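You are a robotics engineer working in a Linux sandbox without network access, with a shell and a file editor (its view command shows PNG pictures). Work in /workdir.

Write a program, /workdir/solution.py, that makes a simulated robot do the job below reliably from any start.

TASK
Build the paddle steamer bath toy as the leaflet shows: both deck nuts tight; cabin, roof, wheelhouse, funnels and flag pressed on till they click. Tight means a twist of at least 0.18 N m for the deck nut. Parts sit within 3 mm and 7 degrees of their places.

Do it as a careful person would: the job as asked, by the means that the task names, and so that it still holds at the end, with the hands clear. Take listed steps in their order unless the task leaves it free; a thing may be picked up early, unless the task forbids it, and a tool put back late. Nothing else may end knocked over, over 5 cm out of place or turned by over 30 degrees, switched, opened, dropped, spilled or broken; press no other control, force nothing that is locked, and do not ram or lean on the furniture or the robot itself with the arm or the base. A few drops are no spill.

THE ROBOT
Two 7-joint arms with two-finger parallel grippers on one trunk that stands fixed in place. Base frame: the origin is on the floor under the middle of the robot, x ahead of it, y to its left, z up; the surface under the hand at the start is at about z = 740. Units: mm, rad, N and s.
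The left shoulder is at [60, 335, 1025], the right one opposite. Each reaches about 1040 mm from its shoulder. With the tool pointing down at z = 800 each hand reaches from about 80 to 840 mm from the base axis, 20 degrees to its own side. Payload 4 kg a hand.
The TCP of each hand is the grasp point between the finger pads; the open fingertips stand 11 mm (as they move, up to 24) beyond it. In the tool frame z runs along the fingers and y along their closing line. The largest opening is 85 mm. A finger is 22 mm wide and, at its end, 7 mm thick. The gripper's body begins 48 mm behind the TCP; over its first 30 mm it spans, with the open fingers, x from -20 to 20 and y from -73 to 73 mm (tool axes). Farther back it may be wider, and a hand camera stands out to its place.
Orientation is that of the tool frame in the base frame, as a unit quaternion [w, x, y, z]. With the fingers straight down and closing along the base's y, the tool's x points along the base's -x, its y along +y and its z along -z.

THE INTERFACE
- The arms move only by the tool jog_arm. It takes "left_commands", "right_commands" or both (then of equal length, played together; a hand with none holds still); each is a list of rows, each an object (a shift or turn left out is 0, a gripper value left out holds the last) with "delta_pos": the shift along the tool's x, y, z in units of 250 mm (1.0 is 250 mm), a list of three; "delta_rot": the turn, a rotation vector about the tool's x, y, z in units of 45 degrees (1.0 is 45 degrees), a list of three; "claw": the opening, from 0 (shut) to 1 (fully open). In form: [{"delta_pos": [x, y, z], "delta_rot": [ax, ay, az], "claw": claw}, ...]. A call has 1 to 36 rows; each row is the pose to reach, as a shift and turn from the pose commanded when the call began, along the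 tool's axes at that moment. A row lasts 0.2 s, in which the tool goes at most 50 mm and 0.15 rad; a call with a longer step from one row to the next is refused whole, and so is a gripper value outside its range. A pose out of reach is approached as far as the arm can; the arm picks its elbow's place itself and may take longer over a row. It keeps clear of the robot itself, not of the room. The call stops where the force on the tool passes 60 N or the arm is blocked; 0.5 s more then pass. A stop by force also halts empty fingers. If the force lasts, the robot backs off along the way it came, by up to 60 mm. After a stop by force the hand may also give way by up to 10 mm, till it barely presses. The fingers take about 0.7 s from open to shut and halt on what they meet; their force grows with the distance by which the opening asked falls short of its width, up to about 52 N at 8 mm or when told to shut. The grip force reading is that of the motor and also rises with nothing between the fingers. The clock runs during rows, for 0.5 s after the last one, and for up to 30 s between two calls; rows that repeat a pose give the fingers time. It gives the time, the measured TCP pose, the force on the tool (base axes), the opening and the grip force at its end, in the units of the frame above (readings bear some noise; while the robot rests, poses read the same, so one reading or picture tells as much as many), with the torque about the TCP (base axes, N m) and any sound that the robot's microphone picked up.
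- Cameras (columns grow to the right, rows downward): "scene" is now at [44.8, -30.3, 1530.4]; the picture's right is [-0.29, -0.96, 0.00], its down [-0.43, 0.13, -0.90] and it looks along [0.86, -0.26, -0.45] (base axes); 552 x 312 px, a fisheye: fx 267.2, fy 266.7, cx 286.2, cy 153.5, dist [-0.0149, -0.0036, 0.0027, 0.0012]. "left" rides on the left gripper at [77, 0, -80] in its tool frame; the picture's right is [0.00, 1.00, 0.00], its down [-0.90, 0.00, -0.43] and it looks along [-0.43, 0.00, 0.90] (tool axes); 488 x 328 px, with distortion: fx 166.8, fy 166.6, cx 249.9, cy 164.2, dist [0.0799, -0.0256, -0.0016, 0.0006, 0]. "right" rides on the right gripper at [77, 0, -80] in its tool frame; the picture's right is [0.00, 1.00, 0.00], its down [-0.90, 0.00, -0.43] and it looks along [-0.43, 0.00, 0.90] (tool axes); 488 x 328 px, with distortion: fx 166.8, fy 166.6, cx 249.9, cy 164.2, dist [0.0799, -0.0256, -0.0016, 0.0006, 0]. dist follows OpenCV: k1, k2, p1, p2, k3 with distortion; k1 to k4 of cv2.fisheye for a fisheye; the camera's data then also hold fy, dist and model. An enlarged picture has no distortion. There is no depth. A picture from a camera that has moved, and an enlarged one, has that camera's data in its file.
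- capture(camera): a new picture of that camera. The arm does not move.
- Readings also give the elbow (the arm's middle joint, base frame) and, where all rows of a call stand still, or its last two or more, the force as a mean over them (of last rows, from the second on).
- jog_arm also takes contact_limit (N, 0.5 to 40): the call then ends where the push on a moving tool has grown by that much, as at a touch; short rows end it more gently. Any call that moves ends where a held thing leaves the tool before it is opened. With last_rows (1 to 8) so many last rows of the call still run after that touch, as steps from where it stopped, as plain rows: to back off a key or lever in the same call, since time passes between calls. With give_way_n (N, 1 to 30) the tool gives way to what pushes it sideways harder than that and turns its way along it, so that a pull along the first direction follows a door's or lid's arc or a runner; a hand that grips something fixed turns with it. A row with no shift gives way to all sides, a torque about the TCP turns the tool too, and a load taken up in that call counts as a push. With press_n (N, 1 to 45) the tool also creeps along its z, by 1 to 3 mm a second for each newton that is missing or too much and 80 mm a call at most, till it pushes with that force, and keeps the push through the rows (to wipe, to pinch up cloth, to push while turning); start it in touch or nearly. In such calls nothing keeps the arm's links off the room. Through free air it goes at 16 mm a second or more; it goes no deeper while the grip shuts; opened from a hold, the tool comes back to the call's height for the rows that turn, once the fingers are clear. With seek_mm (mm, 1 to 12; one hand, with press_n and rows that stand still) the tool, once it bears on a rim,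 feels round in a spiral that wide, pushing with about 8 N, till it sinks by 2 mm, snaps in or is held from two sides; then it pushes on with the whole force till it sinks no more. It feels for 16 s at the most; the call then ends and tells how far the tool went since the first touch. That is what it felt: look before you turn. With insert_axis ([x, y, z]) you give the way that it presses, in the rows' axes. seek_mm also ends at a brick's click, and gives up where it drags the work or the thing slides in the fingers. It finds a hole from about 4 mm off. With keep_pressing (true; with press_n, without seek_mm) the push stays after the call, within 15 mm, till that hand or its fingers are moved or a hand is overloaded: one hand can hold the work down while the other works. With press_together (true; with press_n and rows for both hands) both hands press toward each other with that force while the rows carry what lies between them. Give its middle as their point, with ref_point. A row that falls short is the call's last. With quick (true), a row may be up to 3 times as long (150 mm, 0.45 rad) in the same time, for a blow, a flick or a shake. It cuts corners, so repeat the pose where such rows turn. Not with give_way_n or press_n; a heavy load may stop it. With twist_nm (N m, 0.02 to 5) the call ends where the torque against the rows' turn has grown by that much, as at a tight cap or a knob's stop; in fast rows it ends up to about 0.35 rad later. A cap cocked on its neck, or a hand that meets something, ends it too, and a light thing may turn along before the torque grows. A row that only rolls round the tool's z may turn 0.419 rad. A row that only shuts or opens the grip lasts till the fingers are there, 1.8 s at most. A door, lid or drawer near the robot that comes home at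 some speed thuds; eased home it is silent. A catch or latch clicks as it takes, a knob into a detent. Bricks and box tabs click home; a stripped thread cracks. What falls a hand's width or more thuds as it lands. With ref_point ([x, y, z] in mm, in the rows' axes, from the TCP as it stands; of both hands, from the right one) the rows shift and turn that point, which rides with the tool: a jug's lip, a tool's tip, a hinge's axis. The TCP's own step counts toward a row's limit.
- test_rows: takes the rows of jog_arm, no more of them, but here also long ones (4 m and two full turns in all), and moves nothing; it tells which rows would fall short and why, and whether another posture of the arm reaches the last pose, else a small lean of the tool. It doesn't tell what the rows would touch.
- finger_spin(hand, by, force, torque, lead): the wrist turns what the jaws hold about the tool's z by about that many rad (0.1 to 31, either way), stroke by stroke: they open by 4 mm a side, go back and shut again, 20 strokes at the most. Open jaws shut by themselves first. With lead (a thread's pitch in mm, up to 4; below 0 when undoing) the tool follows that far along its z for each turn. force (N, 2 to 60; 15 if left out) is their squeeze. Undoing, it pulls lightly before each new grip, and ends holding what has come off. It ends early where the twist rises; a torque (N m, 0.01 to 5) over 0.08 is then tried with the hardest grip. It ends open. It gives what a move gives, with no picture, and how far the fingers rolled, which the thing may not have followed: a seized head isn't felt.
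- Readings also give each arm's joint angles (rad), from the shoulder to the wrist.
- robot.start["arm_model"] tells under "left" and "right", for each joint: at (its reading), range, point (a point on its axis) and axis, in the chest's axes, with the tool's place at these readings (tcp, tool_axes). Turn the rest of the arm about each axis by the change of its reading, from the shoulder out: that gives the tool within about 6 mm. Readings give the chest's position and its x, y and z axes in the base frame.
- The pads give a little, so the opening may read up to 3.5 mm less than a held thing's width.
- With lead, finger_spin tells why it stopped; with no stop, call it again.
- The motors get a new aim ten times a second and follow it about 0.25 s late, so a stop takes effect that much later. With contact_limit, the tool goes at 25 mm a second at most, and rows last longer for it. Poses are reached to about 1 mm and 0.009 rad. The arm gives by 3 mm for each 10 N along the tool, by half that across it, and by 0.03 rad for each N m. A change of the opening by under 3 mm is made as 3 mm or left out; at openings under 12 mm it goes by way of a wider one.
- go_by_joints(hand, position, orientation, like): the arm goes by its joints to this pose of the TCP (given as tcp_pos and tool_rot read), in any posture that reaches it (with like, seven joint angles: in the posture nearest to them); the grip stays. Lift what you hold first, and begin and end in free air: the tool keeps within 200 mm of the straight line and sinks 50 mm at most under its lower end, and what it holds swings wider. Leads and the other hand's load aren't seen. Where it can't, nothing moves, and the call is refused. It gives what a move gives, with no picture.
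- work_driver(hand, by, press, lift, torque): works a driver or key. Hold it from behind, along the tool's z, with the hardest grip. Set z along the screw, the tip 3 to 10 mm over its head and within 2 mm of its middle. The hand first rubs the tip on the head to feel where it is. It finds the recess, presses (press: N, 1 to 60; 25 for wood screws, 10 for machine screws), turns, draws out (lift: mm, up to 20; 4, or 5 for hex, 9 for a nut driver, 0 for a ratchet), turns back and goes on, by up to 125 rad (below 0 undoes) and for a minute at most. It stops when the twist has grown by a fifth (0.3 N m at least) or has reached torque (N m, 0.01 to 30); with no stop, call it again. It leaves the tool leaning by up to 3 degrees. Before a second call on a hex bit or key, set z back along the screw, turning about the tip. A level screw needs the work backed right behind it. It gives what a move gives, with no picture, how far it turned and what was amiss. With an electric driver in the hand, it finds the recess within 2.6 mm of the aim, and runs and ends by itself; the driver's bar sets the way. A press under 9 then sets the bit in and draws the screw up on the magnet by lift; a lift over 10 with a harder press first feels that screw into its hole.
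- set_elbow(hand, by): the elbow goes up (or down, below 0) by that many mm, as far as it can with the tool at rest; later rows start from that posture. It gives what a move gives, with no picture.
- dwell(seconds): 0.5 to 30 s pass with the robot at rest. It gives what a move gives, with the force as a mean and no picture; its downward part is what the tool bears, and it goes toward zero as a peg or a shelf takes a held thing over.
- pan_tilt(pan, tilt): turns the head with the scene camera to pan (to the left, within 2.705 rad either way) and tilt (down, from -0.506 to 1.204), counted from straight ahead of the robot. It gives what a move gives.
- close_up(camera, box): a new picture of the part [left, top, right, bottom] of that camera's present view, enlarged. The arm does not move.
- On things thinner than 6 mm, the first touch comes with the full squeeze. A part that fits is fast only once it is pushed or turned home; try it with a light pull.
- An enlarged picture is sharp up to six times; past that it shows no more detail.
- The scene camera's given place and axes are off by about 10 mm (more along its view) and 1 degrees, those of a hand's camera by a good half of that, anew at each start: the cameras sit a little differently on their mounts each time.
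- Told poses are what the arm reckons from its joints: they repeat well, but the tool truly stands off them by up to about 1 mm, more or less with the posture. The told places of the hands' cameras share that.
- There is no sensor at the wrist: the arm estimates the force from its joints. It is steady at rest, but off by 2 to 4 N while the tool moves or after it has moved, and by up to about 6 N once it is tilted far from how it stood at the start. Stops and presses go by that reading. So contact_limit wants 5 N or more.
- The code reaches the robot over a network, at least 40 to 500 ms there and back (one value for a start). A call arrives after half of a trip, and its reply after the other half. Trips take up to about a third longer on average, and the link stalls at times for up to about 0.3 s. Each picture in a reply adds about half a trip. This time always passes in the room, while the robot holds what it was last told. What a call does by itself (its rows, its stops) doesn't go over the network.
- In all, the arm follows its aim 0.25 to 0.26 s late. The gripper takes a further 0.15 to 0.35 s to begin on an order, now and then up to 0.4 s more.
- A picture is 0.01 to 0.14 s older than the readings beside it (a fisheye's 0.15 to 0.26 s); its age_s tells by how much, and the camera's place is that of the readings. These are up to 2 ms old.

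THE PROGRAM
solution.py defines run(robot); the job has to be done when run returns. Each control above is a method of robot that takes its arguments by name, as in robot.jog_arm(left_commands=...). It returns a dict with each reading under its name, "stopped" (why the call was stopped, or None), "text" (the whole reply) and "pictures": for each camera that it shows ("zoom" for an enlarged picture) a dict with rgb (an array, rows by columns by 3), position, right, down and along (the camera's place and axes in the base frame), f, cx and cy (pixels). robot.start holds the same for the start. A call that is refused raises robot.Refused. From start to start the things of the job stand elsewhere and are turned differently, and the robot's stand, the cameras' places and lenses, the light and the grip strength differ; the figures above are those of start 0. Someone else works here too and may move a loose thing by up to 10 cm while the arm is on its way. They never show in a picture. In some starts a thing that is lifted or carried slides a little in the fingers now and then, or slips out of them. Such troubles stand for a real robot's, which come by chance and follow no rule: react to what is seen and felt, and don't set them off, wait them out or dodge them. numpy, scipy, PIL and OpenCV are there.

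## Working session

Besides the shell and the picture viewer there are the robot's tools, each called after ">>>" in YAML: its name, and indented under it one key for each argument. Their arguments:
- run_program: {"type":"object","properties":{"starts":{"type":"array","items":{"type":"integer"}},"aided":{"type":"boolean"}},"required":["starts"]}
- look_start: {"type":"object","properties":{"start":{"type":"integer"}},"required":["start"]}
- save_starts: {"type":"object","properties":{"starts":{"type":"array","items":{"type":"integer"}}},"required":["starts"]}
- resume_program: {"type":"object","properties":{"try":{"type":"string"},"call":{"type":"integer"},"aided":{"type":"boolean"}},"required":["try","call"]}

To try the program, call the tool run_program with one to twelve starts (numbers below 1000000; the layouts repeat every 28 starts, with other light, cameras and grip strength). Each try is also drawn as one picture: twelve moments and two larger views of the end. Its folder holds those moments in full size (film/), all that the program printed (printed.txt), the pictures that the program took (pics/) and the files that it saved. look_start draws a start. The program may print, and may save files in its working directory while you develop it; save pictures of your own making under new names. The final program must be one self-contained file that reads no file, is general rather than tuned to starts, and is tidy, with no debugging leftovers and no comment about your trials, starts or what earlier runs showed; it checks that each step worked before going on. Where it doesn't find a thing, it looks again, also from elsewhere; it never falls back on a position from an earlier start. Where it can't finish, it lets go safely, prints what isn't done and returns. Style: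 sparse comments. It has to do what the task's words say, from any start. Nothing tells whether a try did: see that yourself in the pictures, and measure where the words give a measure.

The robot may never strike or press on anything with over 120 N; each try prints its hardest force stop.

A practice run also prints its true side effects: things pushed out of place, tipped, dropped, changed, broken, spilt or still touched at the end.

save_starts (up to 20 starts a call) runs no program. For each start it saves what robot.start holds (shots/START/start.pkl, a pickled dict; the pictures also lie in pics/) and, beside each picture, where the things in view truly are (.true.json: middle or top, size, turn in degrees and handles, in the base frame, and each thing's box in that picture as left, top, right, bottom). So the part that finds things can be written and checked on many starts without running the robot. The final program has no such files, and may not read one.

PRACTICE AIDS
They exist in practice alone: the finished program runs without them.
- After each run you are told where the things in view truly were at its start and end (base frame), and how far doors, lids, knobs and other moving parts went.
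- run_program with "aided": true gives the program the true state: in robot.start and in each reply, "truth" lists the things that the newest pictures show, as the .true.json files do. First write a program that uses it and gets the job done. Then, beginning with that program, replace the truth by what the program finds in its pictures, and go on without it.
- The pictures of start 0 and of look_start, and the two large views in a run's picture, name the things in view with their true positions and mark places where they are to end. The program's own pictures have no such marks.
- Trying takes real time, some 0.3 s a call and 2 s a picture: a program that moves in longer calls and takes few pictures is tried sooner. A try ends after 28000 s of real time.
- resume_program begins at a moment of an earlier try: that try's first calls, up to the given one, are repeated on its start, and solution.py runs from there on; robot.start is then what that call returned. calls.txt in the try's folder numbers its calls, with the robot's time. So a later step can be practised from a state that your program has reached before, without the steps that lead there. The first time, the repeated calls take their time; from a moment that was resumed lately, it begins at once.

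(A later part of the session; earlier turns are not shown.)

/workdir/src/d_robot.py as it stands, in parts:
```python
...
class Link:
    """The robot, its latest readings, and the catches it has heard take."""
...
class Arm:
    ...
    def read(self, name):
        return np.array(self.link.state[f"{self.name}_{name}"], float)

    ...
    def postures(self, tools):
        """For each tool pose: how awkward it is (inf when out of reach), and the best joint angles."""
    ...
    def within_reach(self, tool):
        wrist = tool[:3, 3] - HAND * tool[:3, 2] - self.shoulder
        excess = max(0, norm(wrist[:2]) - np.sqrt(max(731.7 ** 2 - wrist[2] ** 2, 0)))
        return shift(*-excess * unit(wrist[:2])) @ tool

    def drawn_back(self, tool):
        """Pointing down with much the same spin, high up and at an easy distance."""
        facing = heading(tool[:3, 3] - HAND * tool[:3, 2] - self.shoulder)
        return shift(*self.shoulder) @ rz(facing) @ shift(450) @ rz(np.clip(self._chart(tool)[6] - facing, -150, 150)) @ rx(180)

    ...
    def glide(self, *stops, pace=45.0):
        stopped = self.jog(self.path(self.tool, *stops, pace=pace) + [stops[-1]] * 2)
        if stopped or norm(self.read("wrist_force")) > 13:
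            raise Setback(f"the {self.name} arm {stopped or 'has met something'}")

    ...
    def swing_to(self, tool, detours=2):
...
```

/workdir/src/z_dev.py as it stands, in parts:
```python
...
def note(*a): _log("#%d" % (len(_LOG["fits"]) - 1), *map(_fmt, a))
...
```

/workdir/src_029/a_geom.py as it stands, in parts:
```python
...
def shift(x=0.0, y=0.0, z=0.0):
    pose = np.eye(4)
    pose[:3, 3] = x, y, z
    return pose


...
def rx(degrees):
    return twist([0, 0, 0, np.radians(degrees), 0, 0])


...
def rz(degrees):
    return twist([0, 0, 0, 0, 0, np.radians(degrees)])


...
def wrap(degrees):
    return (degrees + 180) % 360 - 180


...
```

```bash
cd /workdir && cat src/c_vision.py src/z_dev.py build.py exp/drop.py lg.sh
```

```text
# ---------------------------------------------------------------- measuring in pictures

def colour_map(rgb, name):
    """How well each pixel (0 to 1) suits a paint."""
    r, g, b = np.moveaxis(rgb, -1, 0)
    top = np.maximum(np.maximum(r, g), b)
    scale = top + 20
    spread = (top - np.minimum(np.minimum(r, g), b)) / scale
    if name == "red":
        return ramp((r - np.maximum(g, b)) / scale, 0.10, 0.26) * ramp((g - b) / (np.abs(r - b) + 1), 0.45, 0.3)
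    if name == "blue":
        return ramp((b - r) / scale, 0.12, 0.3) * ramp((b - g) / scale, 0.0, 0.08)
    if name == "yellow":
        return ramp((np.minimum(r, g) - b) / scale, 0.2, 0.34) * ramp((r - g) / scale, -0.05, 0.0)
    if name == "green":
        lead = g - np.maximum(r, b)
        return ramp(lead / np.sqrt(scale), 2.9, 4.0)
    if name == "tray":
        return ramp((g - r) / scale, 0.09, 0.17) * ramp((g - b) / scale, 0.0, 0.06)
    if name == "cream":
        warmth = ramp((r - b) / scale, 0.035, 0.075) * ramp((r - g) / scale, -0.015, 0.008) * ramp((r - g) / scale, 0.22, 0.14)
        return np.maximum(warmth * ramp(top, 70, 120), 0.65 * ramp(np.minimum(r, b), 220, 238))
    if name == "white":
        tinge = (g - (r + b) / 2) / scale
        return (ramp(spread, 0.18, 0.08) * ramp(tinge, 0.045, 0.02) * ramp(top, 80, 140)
                + ramp(spread, 0.24, 0.16) * ramp(tinge, 0.13, 0.08) * ramp(top, 40, 80)) / 2
    if name == "grey":
        return ramp(spread, 0.2, 0.1) * ramp((g - (r + b) / 2) / scale, 0.06, 0.02) * ramp(top, 250, 170)
    return ramp(spread, 0.3, 0.15) * ramp(top, 130, 80)


def balanced(rgb, gains):
    """Applies colour gains. A channel that glare has clipped stays the brightest."""
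    scaled = rgb * np.float32(gains)
    return scaled + ramp(rgb, 246, 253) * (scaled.max(2, keepdims=True) - scaled)


class View:
    """An undistorted picture and the pose of its camera."""

    def __init__(self, picture, mount=np.eye(4), gains=1.0):
        axes = Rotation.from_matrix(np.c_[picture["right"], picture["down"], picture["along"]])
        self.told = twist(np.r_[picture["position"], axes.as_rotvec()])
        self.pose = self.told @ mount
        self.f = picture["f"]
        self.middle = np.array([picture["cx"], picture["cy"]])
        self.rgb = cv2.GaussianBlur(balanced(picture["rgb"].astype(np.float32), gains), (0, 0), 0.7)
        self.lab = cv2.cvtColor(np.minimum(self.rgb / 255, 1), cv2.COLOR_RGB2Lab)
        self.size = np.array(self.rgb.shape[1::-1])
        self.blockers = []
        self._maps = {}

    def colour(self, name):
        if name not in self._maps:
            self._maps[name] = np.vstack([colour_map(band, name) for band in np.array_split(self.rgb, 8)], dtype=np.float32)
        return self._maps[name]

    def local(self, points):
        return (points - self.pose[:3, 3]) @ self.pose[:3, :3]

    def project(self, points):
        p = self.local(points)
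        return p[..., :2] / np.maximum(p[..., 2:], 1.0) * self.f + self.middle

    def on_level(self, pixels, z):
        flat = (np.asarray(pixels, float) - self.middle) / self.f
        rays = flat @ self.pose[:3, :2].T + self.pose[:3, 2]
        return self.pose[:3, 3] + rays * (z - self.pose[2, 3]) / np.minimum(rays[..., 2:], -1e-3)

    def edges(self, model, pose, most=1500):
        """A model's edge samples: their indices, whether they are outlines, their points and their normals in the picture."""
        eye = apply(inv(pose), self.pose[:3, 3])
        i, outline = model.edges_seen(eye, most)
        across = np.cross(model.tangents[i], unit(eye - model.points[i]))
        outward = np.where(model.is_mark[i, None], model.n2[i], model.n1[i] + model.n2[i])
        across *= np.sign(np.sum(across * outward, 1, keepdims=True) + 1e-9)
        points = model.cores[i] + model.fillets[i] * unit(np.where(outline[:, None], across, outward))
        normals = unit((across @ pose[:3, :3].T @ self.pose[:3, :3])[:, :2])
        keep = norm(across, axis=1) > 0.3
        return i[keep], outline[keep], points[keep], normals[keep]

    def covered(self, things):
        mask = np.zeros(self.rgb.shape[:2], np.uint8)
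        for model, pose in [*self.blockers, *things]:
            for _, corners in model.solids:
                corners = apply(pose, corners)
                if self.local(corners)[:, 2].min() > 10:
                    cv2.fillConvexPoly(mask, cv2.convexHull(self.project(corners).round().astype(np.int32)), 1)
        return cv2.dilate(mask, np.ones((3, 3)))

    def shows(self, points, others=(), border=4):
        pixels = self.project(points)
        seen = ((pixels > border) & (pixels < self.size - 1 - border)).all(1)
        for model, pose in [*self.blockers, *others]:
            back = inv(pose)
            eye, p = apply(back, self.pose[:3, 3]), apply(back, points)
            near = seen & (norm(np.cross(model.centre - eye, unit(p - eye)), axis=1) < model.radius + 1)
            if near.any():
                seen[near] = ~model.hides(p[near], eye + 30 * unit(p[near] - eye), 0.6)
        return seen


def sample(image, pixels):
    pixels = pixels.astype(np.float32)
    return cv2.remap(image, pixels[..., 0], pixels[..., 1], cv2.INTER_LINEAR, borderMode=cv2.BORDER_REPLICATE)


class Edges:
    """For each model edge that a view should show, the picture's edge within reach (mm) of it."""

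    def __init__(self, view, model, pose, reach, others=()):
        self.view = view
        index, outline, points, normals = view.edges(model, pose)
        seen = view.shows(apply(pose, points), others)
        index, self.outline, self.points, self.normals = index[seen], outline[seen], points[seen], normals[seen]
        self.count, self.share = seen.sum(), seen.sum() / max(len(seen), 1)
        sight = unit(apply(inv(pose), view.pose[:3, 3]) - self.points)
        self.lengths = model.lengths[index] * norm(np.cross(sight, model.tangents[index]), axis=1)
        self.tolerance = 0.35 + 0.6 * model.fillets[index, 0] * ~self.outline
        if self.count:
            self.mm = np.median(view.local(apply(pose, self.points))[:, 2]) / view.f
            self._search(view.project(apply(pose, self.points)), model.colours[index], max(reach / self.mm, 2.0))

    def _search(self, pixels, colours, reach):
        step = max(1.0, reach / 24)
        n = int(np.ceil(reach / step)) + 3
        offsets = np.arange(-n, n + 1) * step
        lines = pixels[:, None] + offsets[None, :, None] * self.normals[:, None]
        along = (self.normals[:, ::-1] * [1, -1])[:, None]
        lab = sum(sample(self.view.lab, lines + k * along) for k in (-1.5, 0, 1.5)) / 3
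        paint = np.zeros(lines.shape[:2], np.float32)
        for name in set(colours):
            paint[colours == name] = sample(self.view.colour(name), lines[colours == name])
        slope = norm(lab[:, 2:] - lab[:, :-2], axis=2)
        before, here, after = slope[:, 1:-3], slope[:, 2:-2], slope[:, 3:-1]
        inside, outside = (paint[:, :-6] + paint[:, 1:-5]) / 2, (paint[:, 5:-1] + paint[:, 6:]) / 2
        suits = np.where(self.outline[:, None], 0.2 + 0.3 * inside + 0.5 * np.maximum(inside - outside, -0.2),
                         0.1 + 0.3 * np.minimum(inside, outside))
        strength = here ** 2 / (here ** 2 + 25) * (0.7 + 0.3 * ramp(here, 5, 40)) * suits * ((here >= before) & (here > after))
        offsets = offsets[3:-3]
        best = (np.arange(len(pixels)), np.argmax(strength * np.exp(-0.7 * (offsets / reach) ** 2), axis=1))
        fine = 0.5 * (after - before)[best] / np.maximum((2 * here - before - after)[best], 1e-6)
        self.pixels = pixels + self.normals * (offsets[best[1]] + step * np.clip(fine, -0.5, 0.5))[:, None]
        self.weights, self.paint, self.contrast = strength[best], inside[best], (inside - outside)[best][self.outline]

    def errors(self, pose, swell):
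        """Misfits in pixels, and how they grow as the points move."""
        p = self.view.local(apply(pose, self.points))
        flat = p[:, :2] / p[:, 2:]
        misfit = np.sum((flat * self.view.f + self.view.middle - self.pixels) * self.normals, 1)
        gradient = np.c_[self.normals, -np.sum(flat * self.normals, 1)] * self.view.f / p[:, 2:]
        return misfit + self.outline * swell, gradient @ self.view.pose[:3, :3].T


class Fit:
    """A pose fitted to views. slack: how far (mm, degrees) it may leave the guess, along and about the axes of pivot."""

    def __init__(self, model, guess, views, slack, reach=6.0, others=(), pivot=None):
        pivot = shift(*apply(guess, model.centre)) if pivot is None else pivot
        self.task = model, views, slack, reach, others, pivot
        start = inv(pivot) @ guess
        # The seventh unknown is how far glare has swollen the outline.
        slack = np.r_[slack[:3], np.radians(slack[3:]), 0.4]
        change = np.zeros(7)
        self.pose, self.score, self.share, self.evidence, self.contrast = guess, 0.0, 0.0, 0.0, 0.0
        self.change = change  # DEV
        for span in np.r_[reach, np.geomspace(reach, 0.8, 2 + int(np.log2(reach)))]:
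            found = [e for e in (Edges(v, model, self.pose, span, others) for v in views) if e.count]
            if not found:
                return
            for soft in (0.5, 0.3, 0.2, 0.15):
                normal, pull = np.diag(slack ** -2.0), change * slack ** -2.0
                for edges in found:
                    misfit, gradient = edges.errors(self.pose, change[6])
                    gradient = gradient @ pivot[:3, :3]
                    arms = apply(twist(change) @ start, edges.points) - change[:3]
                    jacobian = np.c_[gradient, np.cross(arms, gradient), edges.outline]
                    scale = max(soft * span / edges.mm, 0.6)
                    weights = edges.weights / (1 + (misfit / scale / 1.5) ** 2) ** 2 / scale ** 2 * min(1, 100 / edges.count)
                    normal += jacobian.T @ (jacobian * weights[:, None])
                    pull += jacobian.T @ (misfit * weights)
                change = change - np.linalg.solve(normal, pull)
                self.pose = pivot @ twist(change) @ start
        agree = np.concatenate([(np.abs(e.errors(self.pose, change[6])[0]) < np.maximum(1.0, e.tolerance / e.mm))
                                * ramp(e.weights, 0.02, 0.12) for e in found])
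        lengths, paint = np.concatenate([e.lengths for e in found]), np.concatenate([e.paint for e in found])
        self.share = max(e.share for e in found)
        self.score = max(np.average(agree * (0.3 + 0.7 * paint), weights=lengths), np.average(agree, weights=lengths) - 0.35)
        self.evidence = (self.score - 0.35) * lengths.sum()
        self.contrast = np.concatenate([[0]] + [e.contrast for e in found]).mean()
        self.change = change * [1, 1, 1, 57.3, 57.3, 57.3, 1]  # DEV

    def improved(self, nudges, enough=0.8):
        """Starts afresh from nudged poses (in the pivot's axes) for as long as that fits clearly better."""
        model, views, slack, reach, others, pivot = self.task
        if self.score >= enough:
            return self
        best = max((Fit(model, pivot @ nudge @ inv(pivot) @ self.pose, views, slack, reach, others, pivot) for nudge in nudges),
                   key=lambda fit: fit.merit)
        return best.improved(nudges, enough) if best.merit > self.merit + 0.03 else self

    @property
    def merit(self):
        return self.score * (0.6 + 0.4 * self.share) * ramp(self.share, 0, 0.15)


def stitch(pictures, f):
    """One picture from enlarged ones that a camera took without moving."""
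    low = np.min([[-p["cx"] / p["f"], -p["cy"] / p["f"]] for p in pictures], 0)
    high = np.max([(np.array(p["rgb"].shape[1::-1]) - [p["cx"], p["cy"]]) / p["f"] for p in pictures], 0)
    size = tuple(((high - low) * f).astype(int))
    total = np.zeros((*size[::-1], 4), np.float32)
    for p in pictures:
        k = f / p["f"]
        rows, columns = (np.minimum(np.arange(n), np.arange(n)[::-1]) for n in p["rgb"].shape[:2])
        warp = np.c_[k * np.eye(2), -low * f - k * np.array([p["cx"], p["cy"]])]
        rgb = cv2.warpAffine(p["rgb"], warp, size, flags=cv2.INTER_CUBIC).astype(np.float32)
        weight = cv2.warpAffine(np.minimum.outer(rows, columns).astype(np.float32), warp, size)[..., None]
        both = (weight[..., 0] > 2) & (total[..., 3] > 2)
        if both.any():
            rgb *= np.median(total[both, :3] / total[both, 3:] / (rgb[both] + 0.5), 0)
        total += np.dstack([rgb * weight, weight])
    return dict(pictures[0], rgb=total[..., :3] / (total[..., 3:] + 1e-6), f=f, cx=-low[0] * f, cy=-low[1] * f)


class Window:
    """A shrunk patch of a view, in which a model's edges are slid about to find where they match."""

    def __init__(self, view, hidden, pixel, shrink, slide, radius):
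        self.view, self.pixel, self.shrink, self.slide = view, pixel, shrink, int(slide / shrink) + 1
        self.half = self.slide + int(1.5 * radius / shrink) + 3
        lab = self._cut(view.lab)
        self.slopes = [cv2.Sobel(lab, -1, 1, 0) / 4, cv2.Sobel(lab, -1, 0, 1) / 4]
        self.open = self._cut((hidden == 0).astype(np.float32))
        self.paints, self.responses = {}, {}

    def _cut(self, image):
        side = 2 * self.half + 1
        whole = int(round(side * self.shrink))
        patch = cv2.warpAffine(image, np.c_[np.eye(2), (whole - 1) / 2 - self.pixel], (whole, whole))
        return cv2.resize(patch, (side, side), interpolation=cv2.INTER_AREA)

    def response(self, colour, outline, sector):
        if colour not in self.paints:
            self.paints[colour] = self._cut(self.view.colour(colour))
        if (colour, outline, sector) not in self.responses:
            self.responses[colour, outline, sector] = self._response(self.paints[colour], outline, sector)
        return self.responses[colour, outline, sector]

    def _response(self, paint, outline, sector):
        c, s = np.cos(sector * np.pi / 8), np.sin(sector * np.pi / 8)
        across = np.sum((c * self.slopes[0] + s * self.slopes[1]) ** 2, 2)
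        total = np.sum(self.slopes[0] ** 2 + self.slopes[1] ** 2, 2)
        inside, outside = (np.roll(paint, (round(k * s), round(k * c)), (0, 1)) for k in (1.9, -1.9))
        suits = 0.1 + 0.4 * inside + 0.5 * np.maximum(inside - outside, -0.2) if outline else 0.4 * np.minimum(inside, outside)
        response = (across ** 2 / (total + 25) / (total + 0.1) * suits).astype(np.float32)
        response = 0.8 * cv2.dilate(response, np.ones((3, 3))) + 0.2 * response
        return np.dstack([response * self.open, (1 if outline else 0.4) * self.open])

    def match(self, model, pose):
        """The best score for the pose when it is slid about, and the pose there."""
        i, outline, points, normals = self.view.edges(model, pose, 120)
        pixels = self.view.project(apply(pose, points))
        side = 2 * self.slide + 1
        corners = np.clip(((pixels - self.pixel) / self.shrink).round().astype(int) + self.half - self.slide,
                          0, 2 * (self.half - self.slide))
        sectors = np.round(np.arctan2(normals[:, 1], normals[:, 0]) * 8 / np.pi).astype(int) % 16
        sums = sum(self.response(colour, edge, sector)[v:v + side, u:u + side]
                   for colour, edge, sector, (u, v) in zip(model.colours[i], outline, sectors, corners))
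        most = np.sum(np.where(outline, 1, 0.4))
        _, score, _, place = cv2.minMaxLoc(sums[..., 0] / np.maximum(0.7 * sums[..., 1] + 0.3 * most, 0.7 * most))
        centre = apply(pose, model.centre)
        moved = self.view.on_level(self.view.project(centre) + (np.array(place) - self.slide) * self.shrink, centre[2])
        return score, shift(*moved - centre) @ pose


def search(view, kind, region, floor, others=(), hints=()):
    """The best fit for a thing that rests with its middle in region (x0, x1, y0, y1), or None."""
    model = kind.model
    grain = np.clip(model.radius / 22, 0.9, 4.0)
    poses = kind.resting_poses(np.clip(np.degrees(3 * grain / model.radius), 4, 10))
    hidden = view.covered(others)
    height = floor(np.zeros(3)) + min(rest[2] @ np.r_[model.centre, 1] for rest in poses)
    raster = np.indices(view.size, np.int16).T
    painted = cv2.morphologyEx(((view.colour(kind.paint) > 0.7) & (hidden == 0)).astype(np.uint8), cv2.MORPH_OPEN, np.ones((2, 2)))
    painted[painted > 0] = within(view.on_level(raster[painted > 0], height), region, model.radius)
    count, labels = cv2.connectedComponents(cv2.morphologyEx(painted, cv2.MORPH_CLOSE, np.ones((5, 5))))
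    sizes = np.sort(np.ptp(model.solids[0][1], axis=0))
    matches = []
    for label in 1 + np.argsort(-np.bincount(labels.ravel())[1:])[:8]:
        pixels = raster[labels == label]
        mm = view.local(view.on_level(pixels.mean(0), height))[2] / view.f
        if len(pixels) * mm ** 2 < 0.15 * sizes[1] * sizes[2]:
            continue
        radius = model.radius / mm
        slide = np.minimum(np.abs(np.ptp(pixels, axis=0) / 2 - 0.6 * radius) + 0.6 * radius, 400)
        steps = np.ceil(slide / max(0.1 * view.f, 0.9 * radius)).astype(int)
        for cell in np.ndindex(*steps):
            pixel = (pixels.min(0) + pixels.max(0)) / 2 + slide * ((2 * np.array(cell) + 1) / steps - 1)
            window = Window(view, hidden, pixel, grain / mm, np.max(slide / steps), radius)
            for rest in poses:
                x, y, _ = view.on_level(pixel, floor(np.zeros(3)) + rest[2] @ np.r_[model.centre, 1])
                matches.append(window.match(model, shift(x, y, floor(np.array([x, y, 0]))) @ rest))
    chosen = {True: [], False: []}
    for score, pose in sorted((m for m in matches if m[0] > 0.2), key=lambda m: -m[0]):
        centre, rivals = apply(pose, model.centre), chosen[bool(kind.rests_as_usual(pose))]
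        if len(rivals) == 7 or not within(centre, region):
            continue
        new = all(norm(centre - apply(p, model.centre)) > 0.4 * model.radius or turn_between(kind.nearest(pose, p), p) > 25 for p in rivals)
        if new and all(other.clearance(at, apply(pose, model.cloud), 0) > -9 for other, at in others):
            rivals.append(pose)
    fits = [Fit(model, pose, [view], (10, 10, 1, 2, 2, 10), 2.5 * grain, others) for pose in [*hints, *chosen[True], *chosen[False]]]

    def belief(fit):
        pixels = view.project(apply(fit.pose, view.edges(model, fit.pose, 200)[2]))
        return fit.merit ** 2 * (1.5 - sample(hidden.astype(np.float32), pixels[None]).mean()) * (0.6 + fit.contrast)

    def sight(fit):
        return view.on_level(view.project(apply(fit.pose, model.centre)), height)

    def detail(fit):
        return fit.evidence * (1.25 if kind.rests_as_usual(fit.pose) else 1)

    if not fits:
        return None
    # Belief tells where the thing is. The pose there that explains most edges tells how it rests.
    nudges = [shift(*offset) for offset in ring(3 * grain, 0, sides=6)]
    fits += [fit.improved(nudges) for fit in sorted(fits, key=belief)[-3:]]
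    place = sight(max(fits, key=belief))
    return max((fit for fit in fits if norm(sight(fit) - place) < 0.6 * model.radius), key=detail)


def square(middle, half):
    return np.repeat(middle[:2], 2) + [-half, half] * 2


def within(points, region, margin=0.0):
    x, y = points[..., 0], points[..., 1]
    return (x > region[0] - margin) & (x < region[1] + margin) & (y > region[2] - margin) & (y < region[3] + margin)


import pickle as _pickle, re as _re, traceback as _tb, time as _time, sys as _sys
TRIES = 4
_LOG = dict(fits=[], n=0, t=0.0, states=[])
_out = open("log.txt", "w"); _print = print
def _log(*a, **k): _print(*a, file=_out, flush=True)
def print(*a): _print(*a); _log("!!", *a)
def _fmt(x):
    if isinstance(x, np.ndarray) and x.shape == (4, 4):
        e = Rotation.from_matrix(x[:3, :3]).as_rotvec(degrees=True) if turn_between(x, np.eye(4)) < 15 else [heading(x[:3, 0]), lean(x), heading(x[:3, 2])]
        return "<%.1f %.1f %.1f %s %.1f %.1f %.1f>" % (*x[:3, 3], "r" if turn_between(x, np.eye(4)) < 15 else "h", *e)
    if isinstance(x, (np.ndarray, list, tuple)): return "[" + " ".join(_fmt(v) for v in x) + "]"
    if isinstance(x, (float, np.floating)): return "%.2f" % x if abs(x) < 20 else "%.1f" % x
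    return str(x)
def note(*a): _log("#%d" % (len(_LOG["fits"]) - 1), *map(_fmt, a))
_call = Link.__call__
def _dev_call(self, control, **a):
    r = _call(self, control, **a); _LOG["calls"] = _LOG.get("calls", 0) + 1
    if control == "close_up":
        r["pictures"]["zoom"]["index"] = _LOG["n"]; _LOG["n"] += 1; return r
    if control == "capture": return r
    h = a.get("hand") or ("left" if "left_commands" in a else "right")
    text = " | ".join(l for l in r["text"].split("\n") if l.strip() and not _re.match(r"(time|left_|right_|chest|head pan|truth|left joints allow|right joints allow)", l))
    if control == "test_rows":
        if "fall short" in text: _log("   test", text[:400])
        return r
    text = _re.sub(r"stopped in row (\d+) \(\w+ hand\): the force on the tool changed by as much as was asked[^|]*", r"TOUCH", text)
    _log("  c%d" % _LOG["calls"], control[:3], h[0], *[f"{k[:7]}={_fmt(v)}" for k, v in a.items() if "commands" not in k and k not in ("hand", "position", "orientation", "like", "insert_axis")],
          "%.1f %.1f %.1f" % tuple(r[h + "_tcp_pos"]), "F %.0f %.0f %.0f" % tuple(r[h + "_wrist_force"]), "o", r[h + "_opening"], "%.0f" % r[h + "_gripper_force"], *(["q7", r[h + "_joint angles"][6]] if control == "finger_spin" else []), text[:520])
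    return r
Link.__call__ = _dev_call
_view = View.__init__
def _dev_view(self, picture, mount=np.eye(4), gains=1.0):
    _view(self, picture, mount, gains); self.src = (picture.get("index"), mount, gains)
View.__init__ = _dev_view
_fit = Fit.__init__
def _dev_fit(self, model, guess, views, slack, reach=6.0, others=(), pivot=None):
    _fit(self, model, guess, views, slack, reach, others, pivot); self.guess = guess
    if _sys._getframe(1).f_code.co_name not in ("search", "<listcomp>", "<genexpr>", "attempt", "fit_fallen"): _keep(self, 2)
def _keep(self, depth=1):
    model, views, slack, reach, others, pivot = self.task; guess = self.guess
    _LOG["fits"].append(dict(by=_sys._getframe(depth).f_code.co_name, call=_LOG.get("calls"), model=model.__dict__, guess=guess, slack=slack, reach=reach, pivot=pivot, pose=self.pose, score=self.score, share=self.share,
                             others=[(m.__dict__, p) for m, p in others], views=[(*v.src, [(m.__dict__, p) for m, p in v.blockers]) for v in views]))
Fit.__init__ = _dev_fit
_improved = Fit.improved
def _dev_improved(self, *a):
    f = _improved(self, *a)
    if f is not self and _sys._getframe(1).f_code.co_name not in ("improved", "<genexpr>"): _keep(f, 2)
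    return f
Fit.improved = _dev_improved
_search = search
def search(*a):
    f = _search(*a)
    if f and _sys._getframe(1).f_code.co_name != "fit_fallen": _keep(f)
    return f
def _fallen(be, part, views, region, fit):
    _LOG.setdefault("fallen", []).append(dict(kind=part.kind.name, index=be.loose.index(part), built=len(be.built) - 1, region=region, area=be.area,
        fixed=[p.pose for p in [be.leaflet, be.boat, *be.trays]], loose=[(p.kind.name, p.pose) for p in be.loose],
        views=[(*v.src, [(m.__dict__, p) for m, p in v.blockers]) for v in views]))
    if fit: _keep(fit)
    note("FALLEN", part.kind.name, *([fit.score, fit.share, fit.pose] if fit else []))
_RESUME = globals().get("_RESUME")
def _cams(b): return [b.head] + [a.camera for a in b.arms]
def checkpoint(b, left):
    left -= 1
    if left > 15: return
    be = b.bench
    st = dict(left=left, berth=be.berth, catches=b.link.catches, call=_LOG.get("calls"), area=be.area, fixed=[p.pose for p in [be.leaflet, be.boat, *be.trays]], loose=[(p.kind.name, p.pose) for p in be.loose],
              cams=[(c.mount, c.gains, {k: (v.shape if k == "rgb" else v) for k, v in c.lens.items()}) for c in _cams(b)])
    _LOG["states"].append(st); _log("CHECKPOINT", 14 - left, "call", _LOG.get("calls"), "t", b.link.state.get("time"))
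def resumed(b, jobs):
    st = _RESUME
    if not st: return jobs
    be = b.bench; be.area = np.array(st["area"]); _LOG["calls"] = st["call"]
    for step in STEPS[:max(0, 14 - st["left"])]: be.attach(next(p for p in be.loose if p.kind is step.kind), step.place)
    for p, pose in zip([be.leaflet, be.boat, *be.trays] + be.loose, st["fixed"] + [q for _, q in st["loose"]]): p.pose = None if pose is None else np.array(pose)
    for c, (m, g, lens) in zip(_cams(b), st["cams"]): c.mount, c.gains, c.lens = np.array(m), np.array(g), dict(lens, rgb=np.zeros(lens["rgb"]))
    be.berth = st.get("berth", be.boat.pose)
    b.link.catches = st.get("catches", sum(s.fastening == "click" for s in STEPS[:max(0, 14 - st["left"])]))
    return jobs[-st["left"] - 1:]
_run = run
def run(robot):
    if _RESUME: robot.start["pictures"] = dict(left=0, right=0, scene=0)
    try: _run(robot)
    except Exception: _log(_tb.format_exc()); raise
    finally:
        _pickle.dump(_LOG, open("log.pkl", "wb")); import resource; _log("cpu", round(_time.process_time()), "MB", resource.getrusage(0).ru_maxrss // 1024)
import glob,sys,re
dev=len(sys.argv)<2 or sys.argv[1]!='final'
s=''.join(open(f).read() for f in sorted(glob.glob('/workdir/src/[a-y]_*.py')))
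if dev:
    for f in sys.argv[1:]: s+='\n'+open(f).read()
    s+=open('/workdir/src/z_dev.py').read()
else: s=re.sub(r'.*# DEV\n','',s)
open('/workdir/solution.py','w').write(s); compile(s,'solution.py','exec'); print(len(s.split('\n')),'lines')

TRIES = 6
_insert = Builder.insert
def _dev_insert(self, move, step):
    s = self.link.robot.start
    seed = int(abs(s["left_tcp_pos"][0]) * 10 + abs(s["right_tcp_pos"][1]) * 10)
    i = [k for k, t in enumerate(STEPS) if t is step][0]
    done = self.__dict__.setdefault("_dropped", set())
    if (i + seed) % 3 == 0 and i not in done:
        done.add(i); rng = np.random.default_rng(seed + i); arm = move.arm
        arm.glide(shift(rng.uniform(-4, 14), rng.uniform(-10, 10), -10) @ arm.tool)
        note("ACTION DROP", step.kind.name, arm.tool @ arm.hold)
        arm.grip(arm.opening + 12); arm.link("dwell", seconds=1); arm.rise(25)
        raise Setback("test drop of the " + step.kind.name)
    return _insert(self, move, step)
Builder.insert = _dev_insert
#!/bin/sh
# lg.sh run from-pattern to-pattern [exclude]
f=$(ls -d /workdir/runs/*$1 | tail -1)/log.txt
awk -v a="$2" -v b="$3" '!on&&$0~a{on=1;print;next} on{print; if($0~b) exit}' $f | grep -Ev "${4:-spot|refine| host | off }" | cut -c1-${W:-420}
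```

```bash
cd /workdir && cat runs/030_start199/printed.txt | tail -30; grep -n "met something" runs/030_start199/log.txt | head; wc -l runs/030_start199/log.txt
```

```text
Trying again: test drop of the deck
Trying again: test drop of the cabin
Trying again: the fingers missed the wheelhouse
Trying again: test drop of the funnel
Trying again: the right arm has met something
Trying again: the right arm stopped in row 8 (right hand): the force on the tool passed its limit at 79 N (the readings are from after the stop); the commanded pose is now the measured one
Stopped: the right arm stopped in row 7 (right hand): the force on the tool passed its limit at 71 N (the readings are from after the stop); the commanded pose is now the measured one. Not done: funnel, funnel, mast, lookout basket, flag, rudder, last check of the catches.
Trying again: the right arm stopped in row 7 (right hand): the force on the tool passed its limit at 68 N (the readings are from after the stop); the commanded pose is now the measured one
Trying again: the right arm stopped in row 6 (right hand): the force on the tool passed its limit at 68 N (the readings are from after the stop); the commanded pose is now the measured one
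Trying again: the right arm stopped in row 6 (right hand): the force on the tool passed its limit at 68 N (the readings are from after the stop); the commanded pose is now the measured one
The hands are not clear: the right arm stopped in row 6 (right hand): the force on the tool passed its limit at 66 N (the readings are from after the stop); the commanded pose is now the measured one.
860:!! Trying again: the right arm has met something
880 runs/030_start199/log.txt
```

```bash
cd /workdir && sed -n 842,880p runs/030_start199/log.txt | cut -c1-260; ls runs/030_start199 runs/030_start199/film
```

```text
  c682 jog r 731.9 -56.1 819.0 F -1 1 -0 o 37.5 0 
  c683 jog r 722.9 -59.0 806.8 F -0 1 -0 o 37.5 0 
  c684 jog r contact=7 722.8 -58.5 771.4 F -0 -0 1 o 37.5 0 
#459 refine funnel 0.84 <702.3 -65.5 752.8 h 57.7 90.0 18.0> 0.83 <702.4 -65.5 752.8 h 79.0 89.9 18.0>
  c686 jog r 723.1 -58.6 771.9 F -0 -0 1 o 23.5 54 
#459 off <0.0 -0.3 -0.9 r -0.3 0.1 0.2>
  c687 jog r 722.6 -58.4 821.2 F -0 -1 -0 o 23.5 54 
  c689 jog r 596.6 84.6 901.7 F -1 -0 3 o 23.5 54 
  c690 jog r 588.1 94.8 895.8 F -3 0 8 o 23.5 54 
#460 sight 0.46 0.19 [-0.87 1.63 0.10 0.02 0.01 -0.52 0.09] <583.4 130.2 740.1 h -107.5 0.0 -63.8>
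#462 spot boat 0.43 0.22 <584.1 137.3 739.1 h -106.3 2.2 59.4>
#463 sight 0.49 0.19 [-0.79 1.62 0.10 0.03 0.01 -0.49 0.11] <583.5 130.2 740.1 h -107.5 0.0 -79.3>
  c694 jog r 587.8 95.9 896.2 F -3 -2 8 o 23.5 54 
#464 hold 0.75 0.90 <0.0 0.2 0.3 r 0.0 -0.0 0.1>
#465 boat 0.47 0.19 [-0.27 -0.17 -0.02 -0.01 0.00 -0.05 -0.15]
#466 host 0.24 0.22 [0.08 0.26 -0.03 0.00 0.00 0.01 -0.49]
#466 error [-0.75 0.79 -33.9] 1.10
  c697 jog r 587.3 96.4 884.9 F -5 -3 37 o 23.5 54 heard: snap
!! Trying again: the right arm has met something
  c698 jog r 587.4 96.5 884.9 F -5 -3 37 o 23.5 54 
  c700 jog r 710.9 -56.9 884.4 F -1 2 3 o 23.5 54 
  c701 jog r 721.8 -60.3 878.2 F 0 0 3 o 22.4 54 stops so far: 1, the hardest at 79 N | stopped in row 8 (right hand): the force on the tool passed its limit at 79 N (the readings are from after the stop); the commanded pose is now the measured one
!! Trying again: the right arm stopped in row 8 (right hand): the force on the tool passed its limit at 79 N (the readings are from after the stop); the commanded pose is now the measured one
  c702 jog r 721.7 -60.4 878.2 F -1 1 3 o 22.4 54 stops so far: 1, the hardest at 79 N
  c704 jog r 724.4 -60.5 878.1 F 0 1 4 o 22.4 53 stops so far: 2, the hardest at 79 N | stopped in row 7 (right hand): the force on the tool passed its limit at 71 N (the readings are from after the stop); the commanded pose is now the measured one
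!! Stopped: the right arm stopped in row 7 (right hand): the force on the tool passed its limit at 71 N (the readings are from after the stop); the commanded pose is now the measured one. Not done: funnel, funnel, mast, lookout basket, flag, rudder, last check
  c705 jog r 724.3 -60.5 878.0 F -0 0 4 o 22.4 54 stops so far: 2, the hardest at 79 N
  c707 jog r 726.2 -60.8 877.6 F 0 1 4 o 22.4 54 stops so far: 3, the hardest at 79 N | stopped in row 7 (right hand): the force on the tool passed its limit at 68 N (the readings are from after the stop); the commanded pose is now the measured one
!! Trying again: the right arm stopped in row 7 (right hand): the force on the tool passed its limit at 68 N (the readings are from after the stop); the commanded pose is now the measured one
  c708 jog r 726.2 -60.8 877.6 F -0 0 4 o 22.4 54 stops so far: 3, the hardest at 79 N
  c710 jog r 727.1 -61.4 877.5 F -2 -0 5 o 22.4 53 heard: pop | stops so far: 4, the hardest at 79 N | stopped in row 6 (right hand): the force on the tool passed its limit at 68 N (the readings are from after the stop); the commanded pose is now the measured 
!! Trying again: the right arm stopped in row 6 (right hand): the force on the tool passed its limit at 68 N (the readings are from after the stop); the commanded pose is now the measured one
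  c711 jog r 727.5 -61.3 877.4 F -3 -1 6 o 22.4 53 heard: snap | stops so far: 4, the hardest at 79 N
  c713 jog r 728.3 -61.5 877.6 F -1 -2 5 o 22.4 54 heard: pop | stops so far: 5, the hardest at 79 N | stopped in row 6 (right hand): the force on the tool passed its limit at 68 N (the readings are from after the stop); the commanded pose is now the measured 
!! Trying again: the right arm stopped in row 6 (right hand): the force on the tool passed its limit at 68 N (the readings are from after the stop); the commanded pose is now the measured one
  c714 jog r 728.7 -61.2 877.6 F -1 -2 5 o 22.4 53 stops so far: 5, the hardest at 79 N
  c716 jog r 729.1 -61.3 877.7 F -2 -1 6 o 22.4 54 stops so far: 6, the hardest at 79 N | stopped in row 6 (right hand): the force on the tool passed its limit at 66 N (the readings are from after the stop); the commanded pose is now the measured one
!! The hands are not clear: the right arm stopped in row 6 (right hand): the force on the tool passed its limit at 66 N (the readings are from after the stop); the commanded pose is now the measured one.
cpu 231 MB 539
runs/030_start199:
calls.txt
film
film.png
log.pkl
log.txt
pics
printed.txt
solution.py

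runs/030_start199/film:
00_0s.png
01_52s.png
02_117s.png
03_169s.png
04_234s.png
05_382s.png
06_552s.png
07_862s.png
08_1010s.png
09_1192s.png
10_1476s.png
11_1710s.png
```

```bash
cd /workdir && cat runs/030_start149/printed.txt | cut -c1-400; tail -45 runs/030_start149/log.txt | cut -c1-420
```

```text
Trying again: test drop of the ballast block
Trying again: test drop of the deck nut
Trying again: test drop of the cabin roof
Trying again: test drop of the funnel
Trying again: go_by_joints was refused: it found no way there; nothing moved
Trying again: go_by_joints was refused: it found no way there; nothing moved
Trying again: go_by_joints was refused: it found no way there; nothing moved
Stopped: go_by_joints was refused: it found no way there; nothing moved. Not done: mast, lookout basket, flag, rudder, last check of the catches.
  c809 jog r 723.0 -447.0 862.6 F -1 -1 -1 o 26.0 0 
  c810 jog r 721.8 -446.3 846.2 F -0 -1 1 o 26.0 0 
  c811 jog r contact=7 722.5 -446.0 811.0 F -1 -1 -0 o 26.0 0 
#500 refine mast 0.50 <723.5 -446.1 744.7 r 0.0 -0.0 -0.2> 0.50 <723.7 -446.3 745.3 r 0.1 0.1 -0.2>
  c813 jog r 722.6 -446.0 811.4 F -1 -1 -0 o 12.4 44 
#500 off <-0.0 -0.2 -0.0 r 0.1 -0.1 -0.1>
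  c814 jog r 722.4 -446.3 861.2 F -0 -0 -0 o 12.4 45 
   test right hand would fall short: row 2, 3, 4, 5, 6 (row 2: joint 1 at its end (1 is at the shoulder); short by 6.0 mm and 0.0 rad; another posture of the arm reaches the last pose)
  c816 jog r 503.5 -408.0 1025.2 F -1 -1 -0 o 12.4 45 
!! Trying again: go_by_joints was refused: it found no way there; nothing moved
  c817 jog r 503.5 -408.0 1025.2 F -1 -1 -0 o 12.4 44 
  c819 jog r 723.7 -445.9 861.9 F -0 -1 -0 o 12.4 45 
#501 hold 0.47 0.75 <-0.0 -0.2 -0.0 r -0.1 0.1 -0.0>
  c821 jog r 723.6 -446.4 836.7 F 0 0 0 o 12.4 45 
  c822 jog r contact=6 723.9 -446.1 825.4 F -0 0 0 o 12.4 45 TOUCH
  c823 jog r press_n=10 seek_mm=3 721.6 -445.9 811.5 F -1 0 2 o 12.4 45 the right tool went since the first touch: [-2.5, 0.2, -14.0] | stopped in row 10 (right hand): it sank and bears again, or is held from two sides; the commanded pose is now the measured one
  c824 jog r 721.7 -445.9 811.5 F -0 1 1 o 25.7 0 
  c825 jog r 721.5 -446.3 861.0 F -0 0 0 o 25.7 0 
  c826 jog r 721.6 -446.2 861.0 F -0 0 0 o 85.2 0 
#501 ACTION bring mast 1833.0
#501 plan mast right True 0.02 12 26 26 [721.7 -445.7 811.5 0.00 0.01 0.00 -0.13] [594.3 76.0 854.9 -0.00 -0.00 -0.00 -42.4]
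  c828 jog r 722.1 -445.4 861.3 F -0 2 -1 o 85.2 0 
#507 spot mast 0.75 0.91 <722.2 -446.1 744.2 r 0.1 -0.6 -1.2>
#509 refine mast 0.75 <722.1 -446.2 744.9 r 0.1 -0.2 -1.5> 0.75 <722.4 -446.1 744.8 r 0.1 -0.4 -1.3>
#509 plan mast right True -0.38 12 26 26 [721.9 -446.3 811.9 0.00 -0.00 0.00 -1.51] [594.3 76.0 854.9 -0.00 -0.00 -0.00 -42.4]
  c830 jog r 722.1 -445.5 861.3 F -0 2 -1 o 25.7 0 
  c831 jog r 721.5 -446.3 847.4 F -0 0 -0 o 25.7 0 
  c832 jog r contact=7 721.4 -446.0 811.3 F -2 0 -1 o 25.7 0 
#511 refine mast 0.58 <722.2 -446.1 745.2 r 0.1 -0.1 -1.7> 0.59 <722.5 -446.1 745.7 r 0.1 -0.0 -1.4>
  c834 jog r 721.0 -446.5 812.3 F -2 -0 0 o 12.4 45 
#511 off <-0.3 0.0 -0.3 r 0.0 0.2 0.4>
  c835 jog r 721.3 -446.4 862.0 F 1 -0 -1 o 12.4 45 
   test right hand would fall short: row 3, 4, 5, 6 (row 3: joint 1 at its end (1 is at the shoulder); short by 33.0 mm and 0.0 rad; another posture of the arm reaches the last pose)
  c837 jog r 504.2 -407.5 1025.7 F 0 -0 -1 o 12.4 45 
!! Stopped: go_by_joints was refused: it found no way there; nothing moved. Not done: mast, lookout basket, flag, rudder, last check of the catches.
  c838 jog r 504.2 -407.5 1025.7 F 1 -0 -1 o 12.4 45 
  c840 jog r 721.6 -445.9 862.1 F -2 0 -1 o 12.4 45 
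#512 hold 0.35 0.75 <0.2 -0.1 0.1 r 0.2 -0.2 0.0>
  c842 jog r 722.6 -446.3 837.4 F -0 -1 1 o 12.4 45 
  c843 jog r contact=6 722.1 -446.7 812.0 F -1 -0 5 o 12.4 45 
  c844 jog r 722.0 -446.7 811.9 F 0 -0 1 o 25.7 0 
  c845 jog r 722.1 -446.6 859.6 F -0 -0 -1 o 25.7 0 
  c846 jog r 722.0 -446.6 859.3 F -0 -0 -1 o 85.2 0 
  c848 jog r 250.7 -518.3 1001.7 F 0 0 0 o 85.2 0 
cpu 132 MB 243
```

```bash
cd /workdir && sed -n 800,843p runs/030_start199/log.txt | cut -c1-230; cat vf.py | head -40; python3 vf.py 030_start199 459 463 464 465:1
```

```text
  c646 jog r 622.3 -149.9 829.6 F 0 0 0 o 44.0 53 
#438 hold 0.92 0.67 <-0.0 0.3 1.8 r -0.0 0.0 0.1>
  c648 jog r 621.7 -150.0 805.9 F -1 -0 1 o 44.0 53 
  c649 jog r contact=6 621.8 -149.6 778.9 F -0 -0 3 o 44.0 53 
  c650 jog r 621.8 -149.6 777.9 F 0 0 1 o 58.5 0 
  c651 jog r 622.3 -149.8 827.7 F -0 0 -1 o 58.5 0 
  c652 jog r 622.2 -149.8 827.6 F -0 0 -1 o 85.1 0 
#441 spot funnel 0.90 1.00 <618.0 -171.7 756.1 h 107.6 89.6 79.1>
#443 refine funnel 0.91 <618.1 -171.8 756.3 h 75.9 90.0 79.3> 0.91 <618.1 -171.7 756.3 h 148.4 89.5 79.0>
#443 plan funnel left True 2.69 23 37 37 [623.3 -144.5 772.0 -0.34 0.06 0.00 79.3] [569.7 99.1 856.0 1.04 -0.64 0.00 58.5]
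  c655 jog r 248.5 -519.4 998.7 F -0 1 -1 o 85.1 0 
  c657 jog l 620.7 -146.5 823.3 F 1 -0 1 o 85.1 0 
#446 spot funnel 0.85 1.00 <618.3 -171.0 755.7 h 96.0 89.7 79.9>
#448 refine funnel 0.85 <618.3 -171.1 755.7 h 80.5 89.9 79.9> 0.85 <618.3 -171.1 755.7 h 139.7 89.7 79.9>
#448 plan funnel left True 2.29 23 37 37 [623.2 -143.9 771.5 -0.34 0.06 0.00 79.9] [569.7 99.1 856.0 1.04 -0.64 0.00 58.5]
  c659 jog l 620.7 -146.4 823.3 F 1 -0 1 o 37.2 0 
  c660 jog l 622.9 -143.5 806.1 F 2 -1 0 o 37.2 0 
  c661 jog l contact=7 623.7 -143.6 768.9 F -0 2 3 o 37.2 0 
#450 refine funnel 0.83 <618.5 -171.1 755.7 h 95.1 89.8 79.9> 0.83 <618.5 -171.1 755.7 h 162.7 89.7 79.9>
  c663 jog l 623.8 -144.3 770.0 F -0 3 6 o 23.5 54 
#450 off <-0.8 -0.5 -2.6 r -0.0 0.2 0.2>
  c664 jog l 623.2 -143.7 816.8 F 1 0 -2 o 23.5 54 
  c666 jog l 570.9 101.6 895.4 F 3 -1 -0 o 22.4 53 
#451 sight 0.57 0.27 [1.39 -0.14 0.21 0.13 -0.10 -0.55 0.09] <584.3 128.7 740.2 h -107.0 0.2 -126.9>
  c668 jog l 572.5 101.3 895.5 F 2 -1 -2 o 22.4 54 
  c669 jog l 571.7 104.3 885.6 F 2 -1 -1 o 22.4 53 
#451 ACTION DROP funnel <578.4 115.2 858.0 h 58.5 0.3 67.4>
  c670 jog l 571.7 104.3 885.7 F 2 -1 -0 o 33.9 0 
  c671 dwe r seconds=1 248.5 -519.4 998.7 F 1 -1 -1 o 85.1 0 
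  c672 jog l 572.0 104.4 910.5 F 3 0 -1 o 33.9 0 
!! Trying again: test drop of the funnel
  c673 jog l 572.0 104.4 910.4 F 3 0 -1 o 0.0 40 
  c674 jog l 572.0 104.4 910.4 F 2 0 -1 o 5.9 0 
  c675 jog l 571.8 103.8 960.7 F 3 0 -2 o 5.9 0 
  c676 jog l 571.8 103.8 960.4 F 3 0 -2 o 85.1 0 
#451 ACTION bring funnel 1642.0
#451 plan funnel right True 5.96 24 29.0 38 [731.3 -55.1 768.7 0.00 -0.01 0.00 20.6] [582.8 95.9 861.4 1.53 0.35 0.00 103.1]
  c678 jog l 249.9 519.1 1001.9 F 0 -1 -1 o 85.1 0 
  c680 jog r 731.9 -56.1 818.8 F -1 1 -0 o 85.1 0 
#455 spot funnel 0.87 1.00 <701.9 -65.6 751.9 h -44.5 89.9 18.0>
#457 refine funnel 0.87 <701.8 -65.6 751.9 h 13.2 90.0 18.0> 0.86 <701.9 -65.5 751.9 h 103.3 89.9 18.0>
#457 plan funnel right True 7.79 23 37 37 [722.8 -58.8 772.1 0.00 -0.00 0.00 17.98] [588.6 94.3 850.4 1.39 0.74 0.00 118.1]
  c682 jog r 731.9 -56.1 819.0 F -1 1 -0 o 37.5 0 
  c683 jog r 722.9 -59.0 806.8 F -0 1 -0 o 37.5 0 
from lib import *
r=Run(sys.argv[1]); ims=[]
if len(sys.argv)==2: print(' '.join(f"{i}:{f['by'][:5]}@{f['call']}={f['score']:.2f}" for i,f in enumerate(r.fits) if f['by'] not in('search','<listcomp>')))
for a in sys.argv[2:]:
    if '_' in a: r=Run(a); continue
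    f=r.fit(int(a.split(':')[0]))
    for k,v in enumerate(f['views']):
        if ':' in a and str(k) not in a.split(':')[1]: continue
        im=overlay(v,[(f['model'],f['pose'])],float(os.environ.get('S',1.25)),f['others']); cv2.putText(im,f"{a} {f['by']} {f['score']:.2f}",(4,16),0,.5,(255,255,0),1); ims.append(im)
if ims: mosaic(ims,int(os.environ.get('C',3)))
```

View /workdir/pics/m.png

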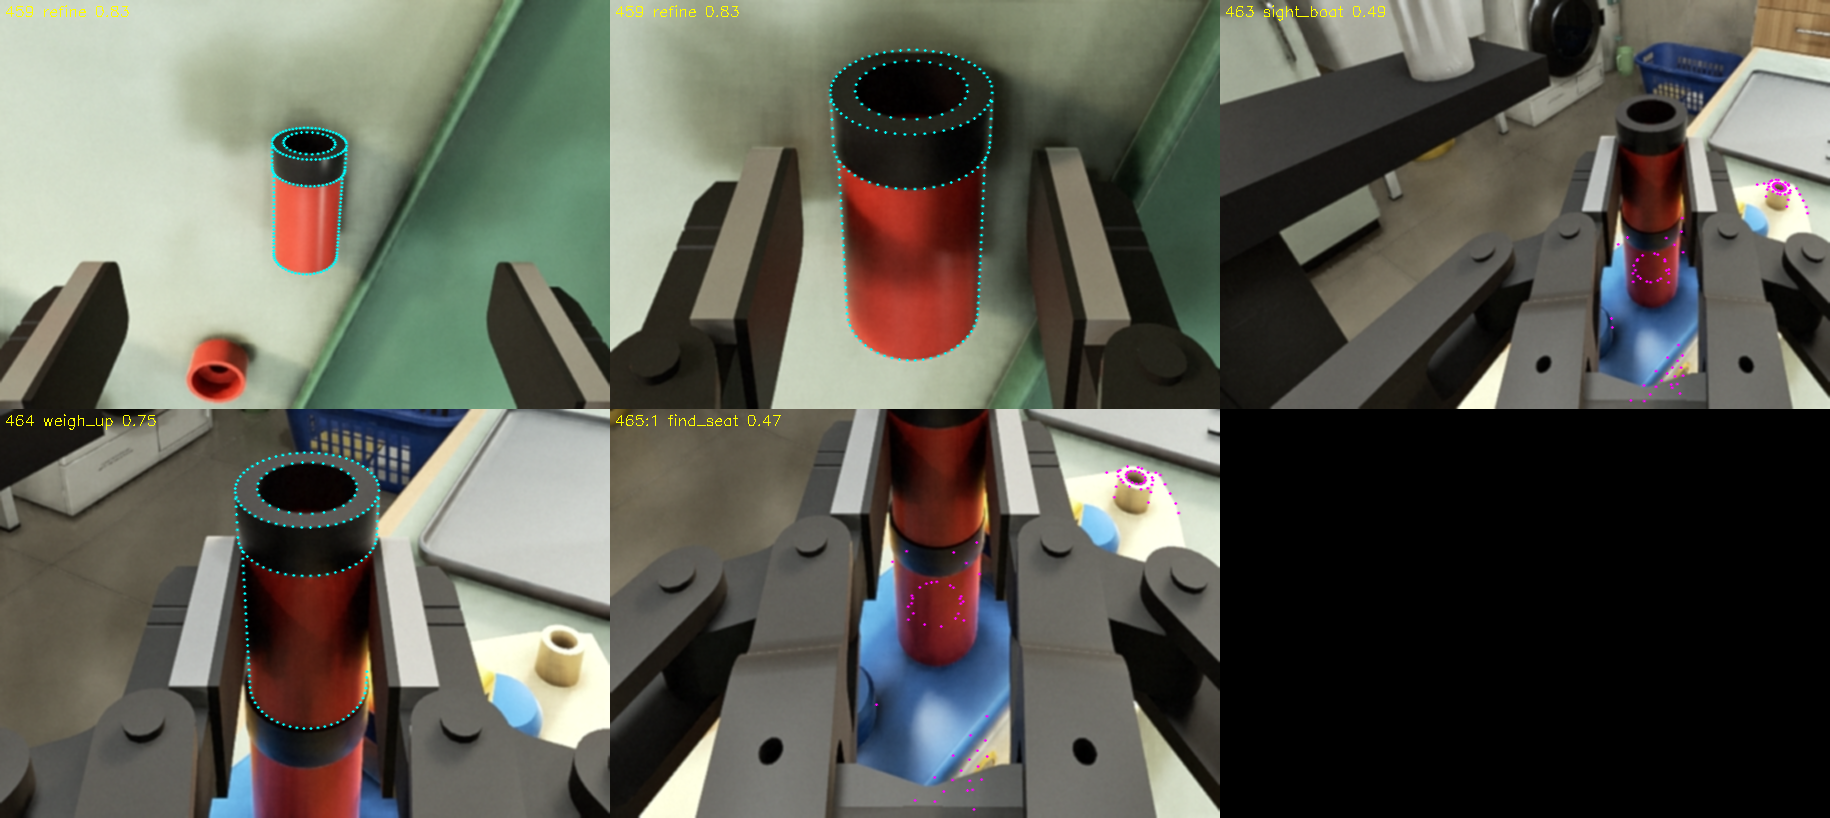

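```bash
cd /workdir && cp -r src src_030 && cat > exp/flip.py <<'EOF'

def run(robot):
    link = Link(robot)
    arms = [Arm(link, "left"), Arm(link, "right")]
    seed = int(abs(robot.start["left_tcp_pos"][0]) * 10 + abs(robot.start["right_tcp_pos"][1]) * 10)
    rng = np.random.default_rng(seed)
    link("pan_tilt", pan=1.2, tilt=0.8); link("capture", camera="scene")
    link("pan_tilt", pan=-1.2, tilt=0.8); link("capture", camera="scene")
    link("pan_tilt", pan=0, tilt=0.83)
    for arm in arms: arm.swing_to(arm.parking)
    arm = arms[seed % 2]
    q = lambda: np.round(arm.read("joint angles"), 2)
    old = arm.parking
    new = shift(290, 590 * arm.side, 960) @ rz(30 * arm.side) @ rx(180)
    goals = [shift(rng.uniform(540, 680), arm.side * rng.uniform(-100, 450), 880) @ rz(rng.uniform(-90, 90)) @ rx(180) for _ in range(5)]
    for name, park in (("old", old), ("new", new)):
        arm.swing_to(park); note(name, arm.name, "parked", q(), arm.postures(park[None])[1][0])
        link("capture", camera="scene")
        for goal in goals:
            goal = arm.within_reach(goal)
            arm.glide(goal); a = q(); arm.glide(park); note("  J", a[:3], q()[:3])
    for sign in (1, -1):
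        like = arm.postures(old[None])[1][0].copy()
        arm.swing_to(old)
        like[0], like[1], like[2] = sign * 2.9, -0.1, wrap(np.degrees(like[2] - like[0] + sign * 2.9)) / 57.3
        try:
            link("go_by_joints", hand=arm.name, position=old[:3, 3].tolist(), like=like.tolist(), orientation=np.roll(Rotation.from_matrix(old[:3, :3]).as_quat(), 1).tolist())
            note("J flipped", like, q())
            arm.glide(shift(504, 408 * arm.side, 1025) @ rx(180)); note("J out", q(), arm.tool)
            goal = arm.drawn_back(shift(594, -76 * arm.side, 855) @ rz(42 * arm.side) @ rx(180))
            try:
                arm.swing_to(goal, 0); note("J swung", q())
            except Setback as s:
                note("J refused", s)
                arm.glide(old); note("J back", q(), arm.tool)
                arm.swing_to(old, 0); note("J unflipped", q())
                arm.swing_to(goal, 0); note("J swung", q())
        except Setback as s:
            note("J failed", s)
EOF
python3 build.py exp/flip.py
```

```text
2061 lines
```

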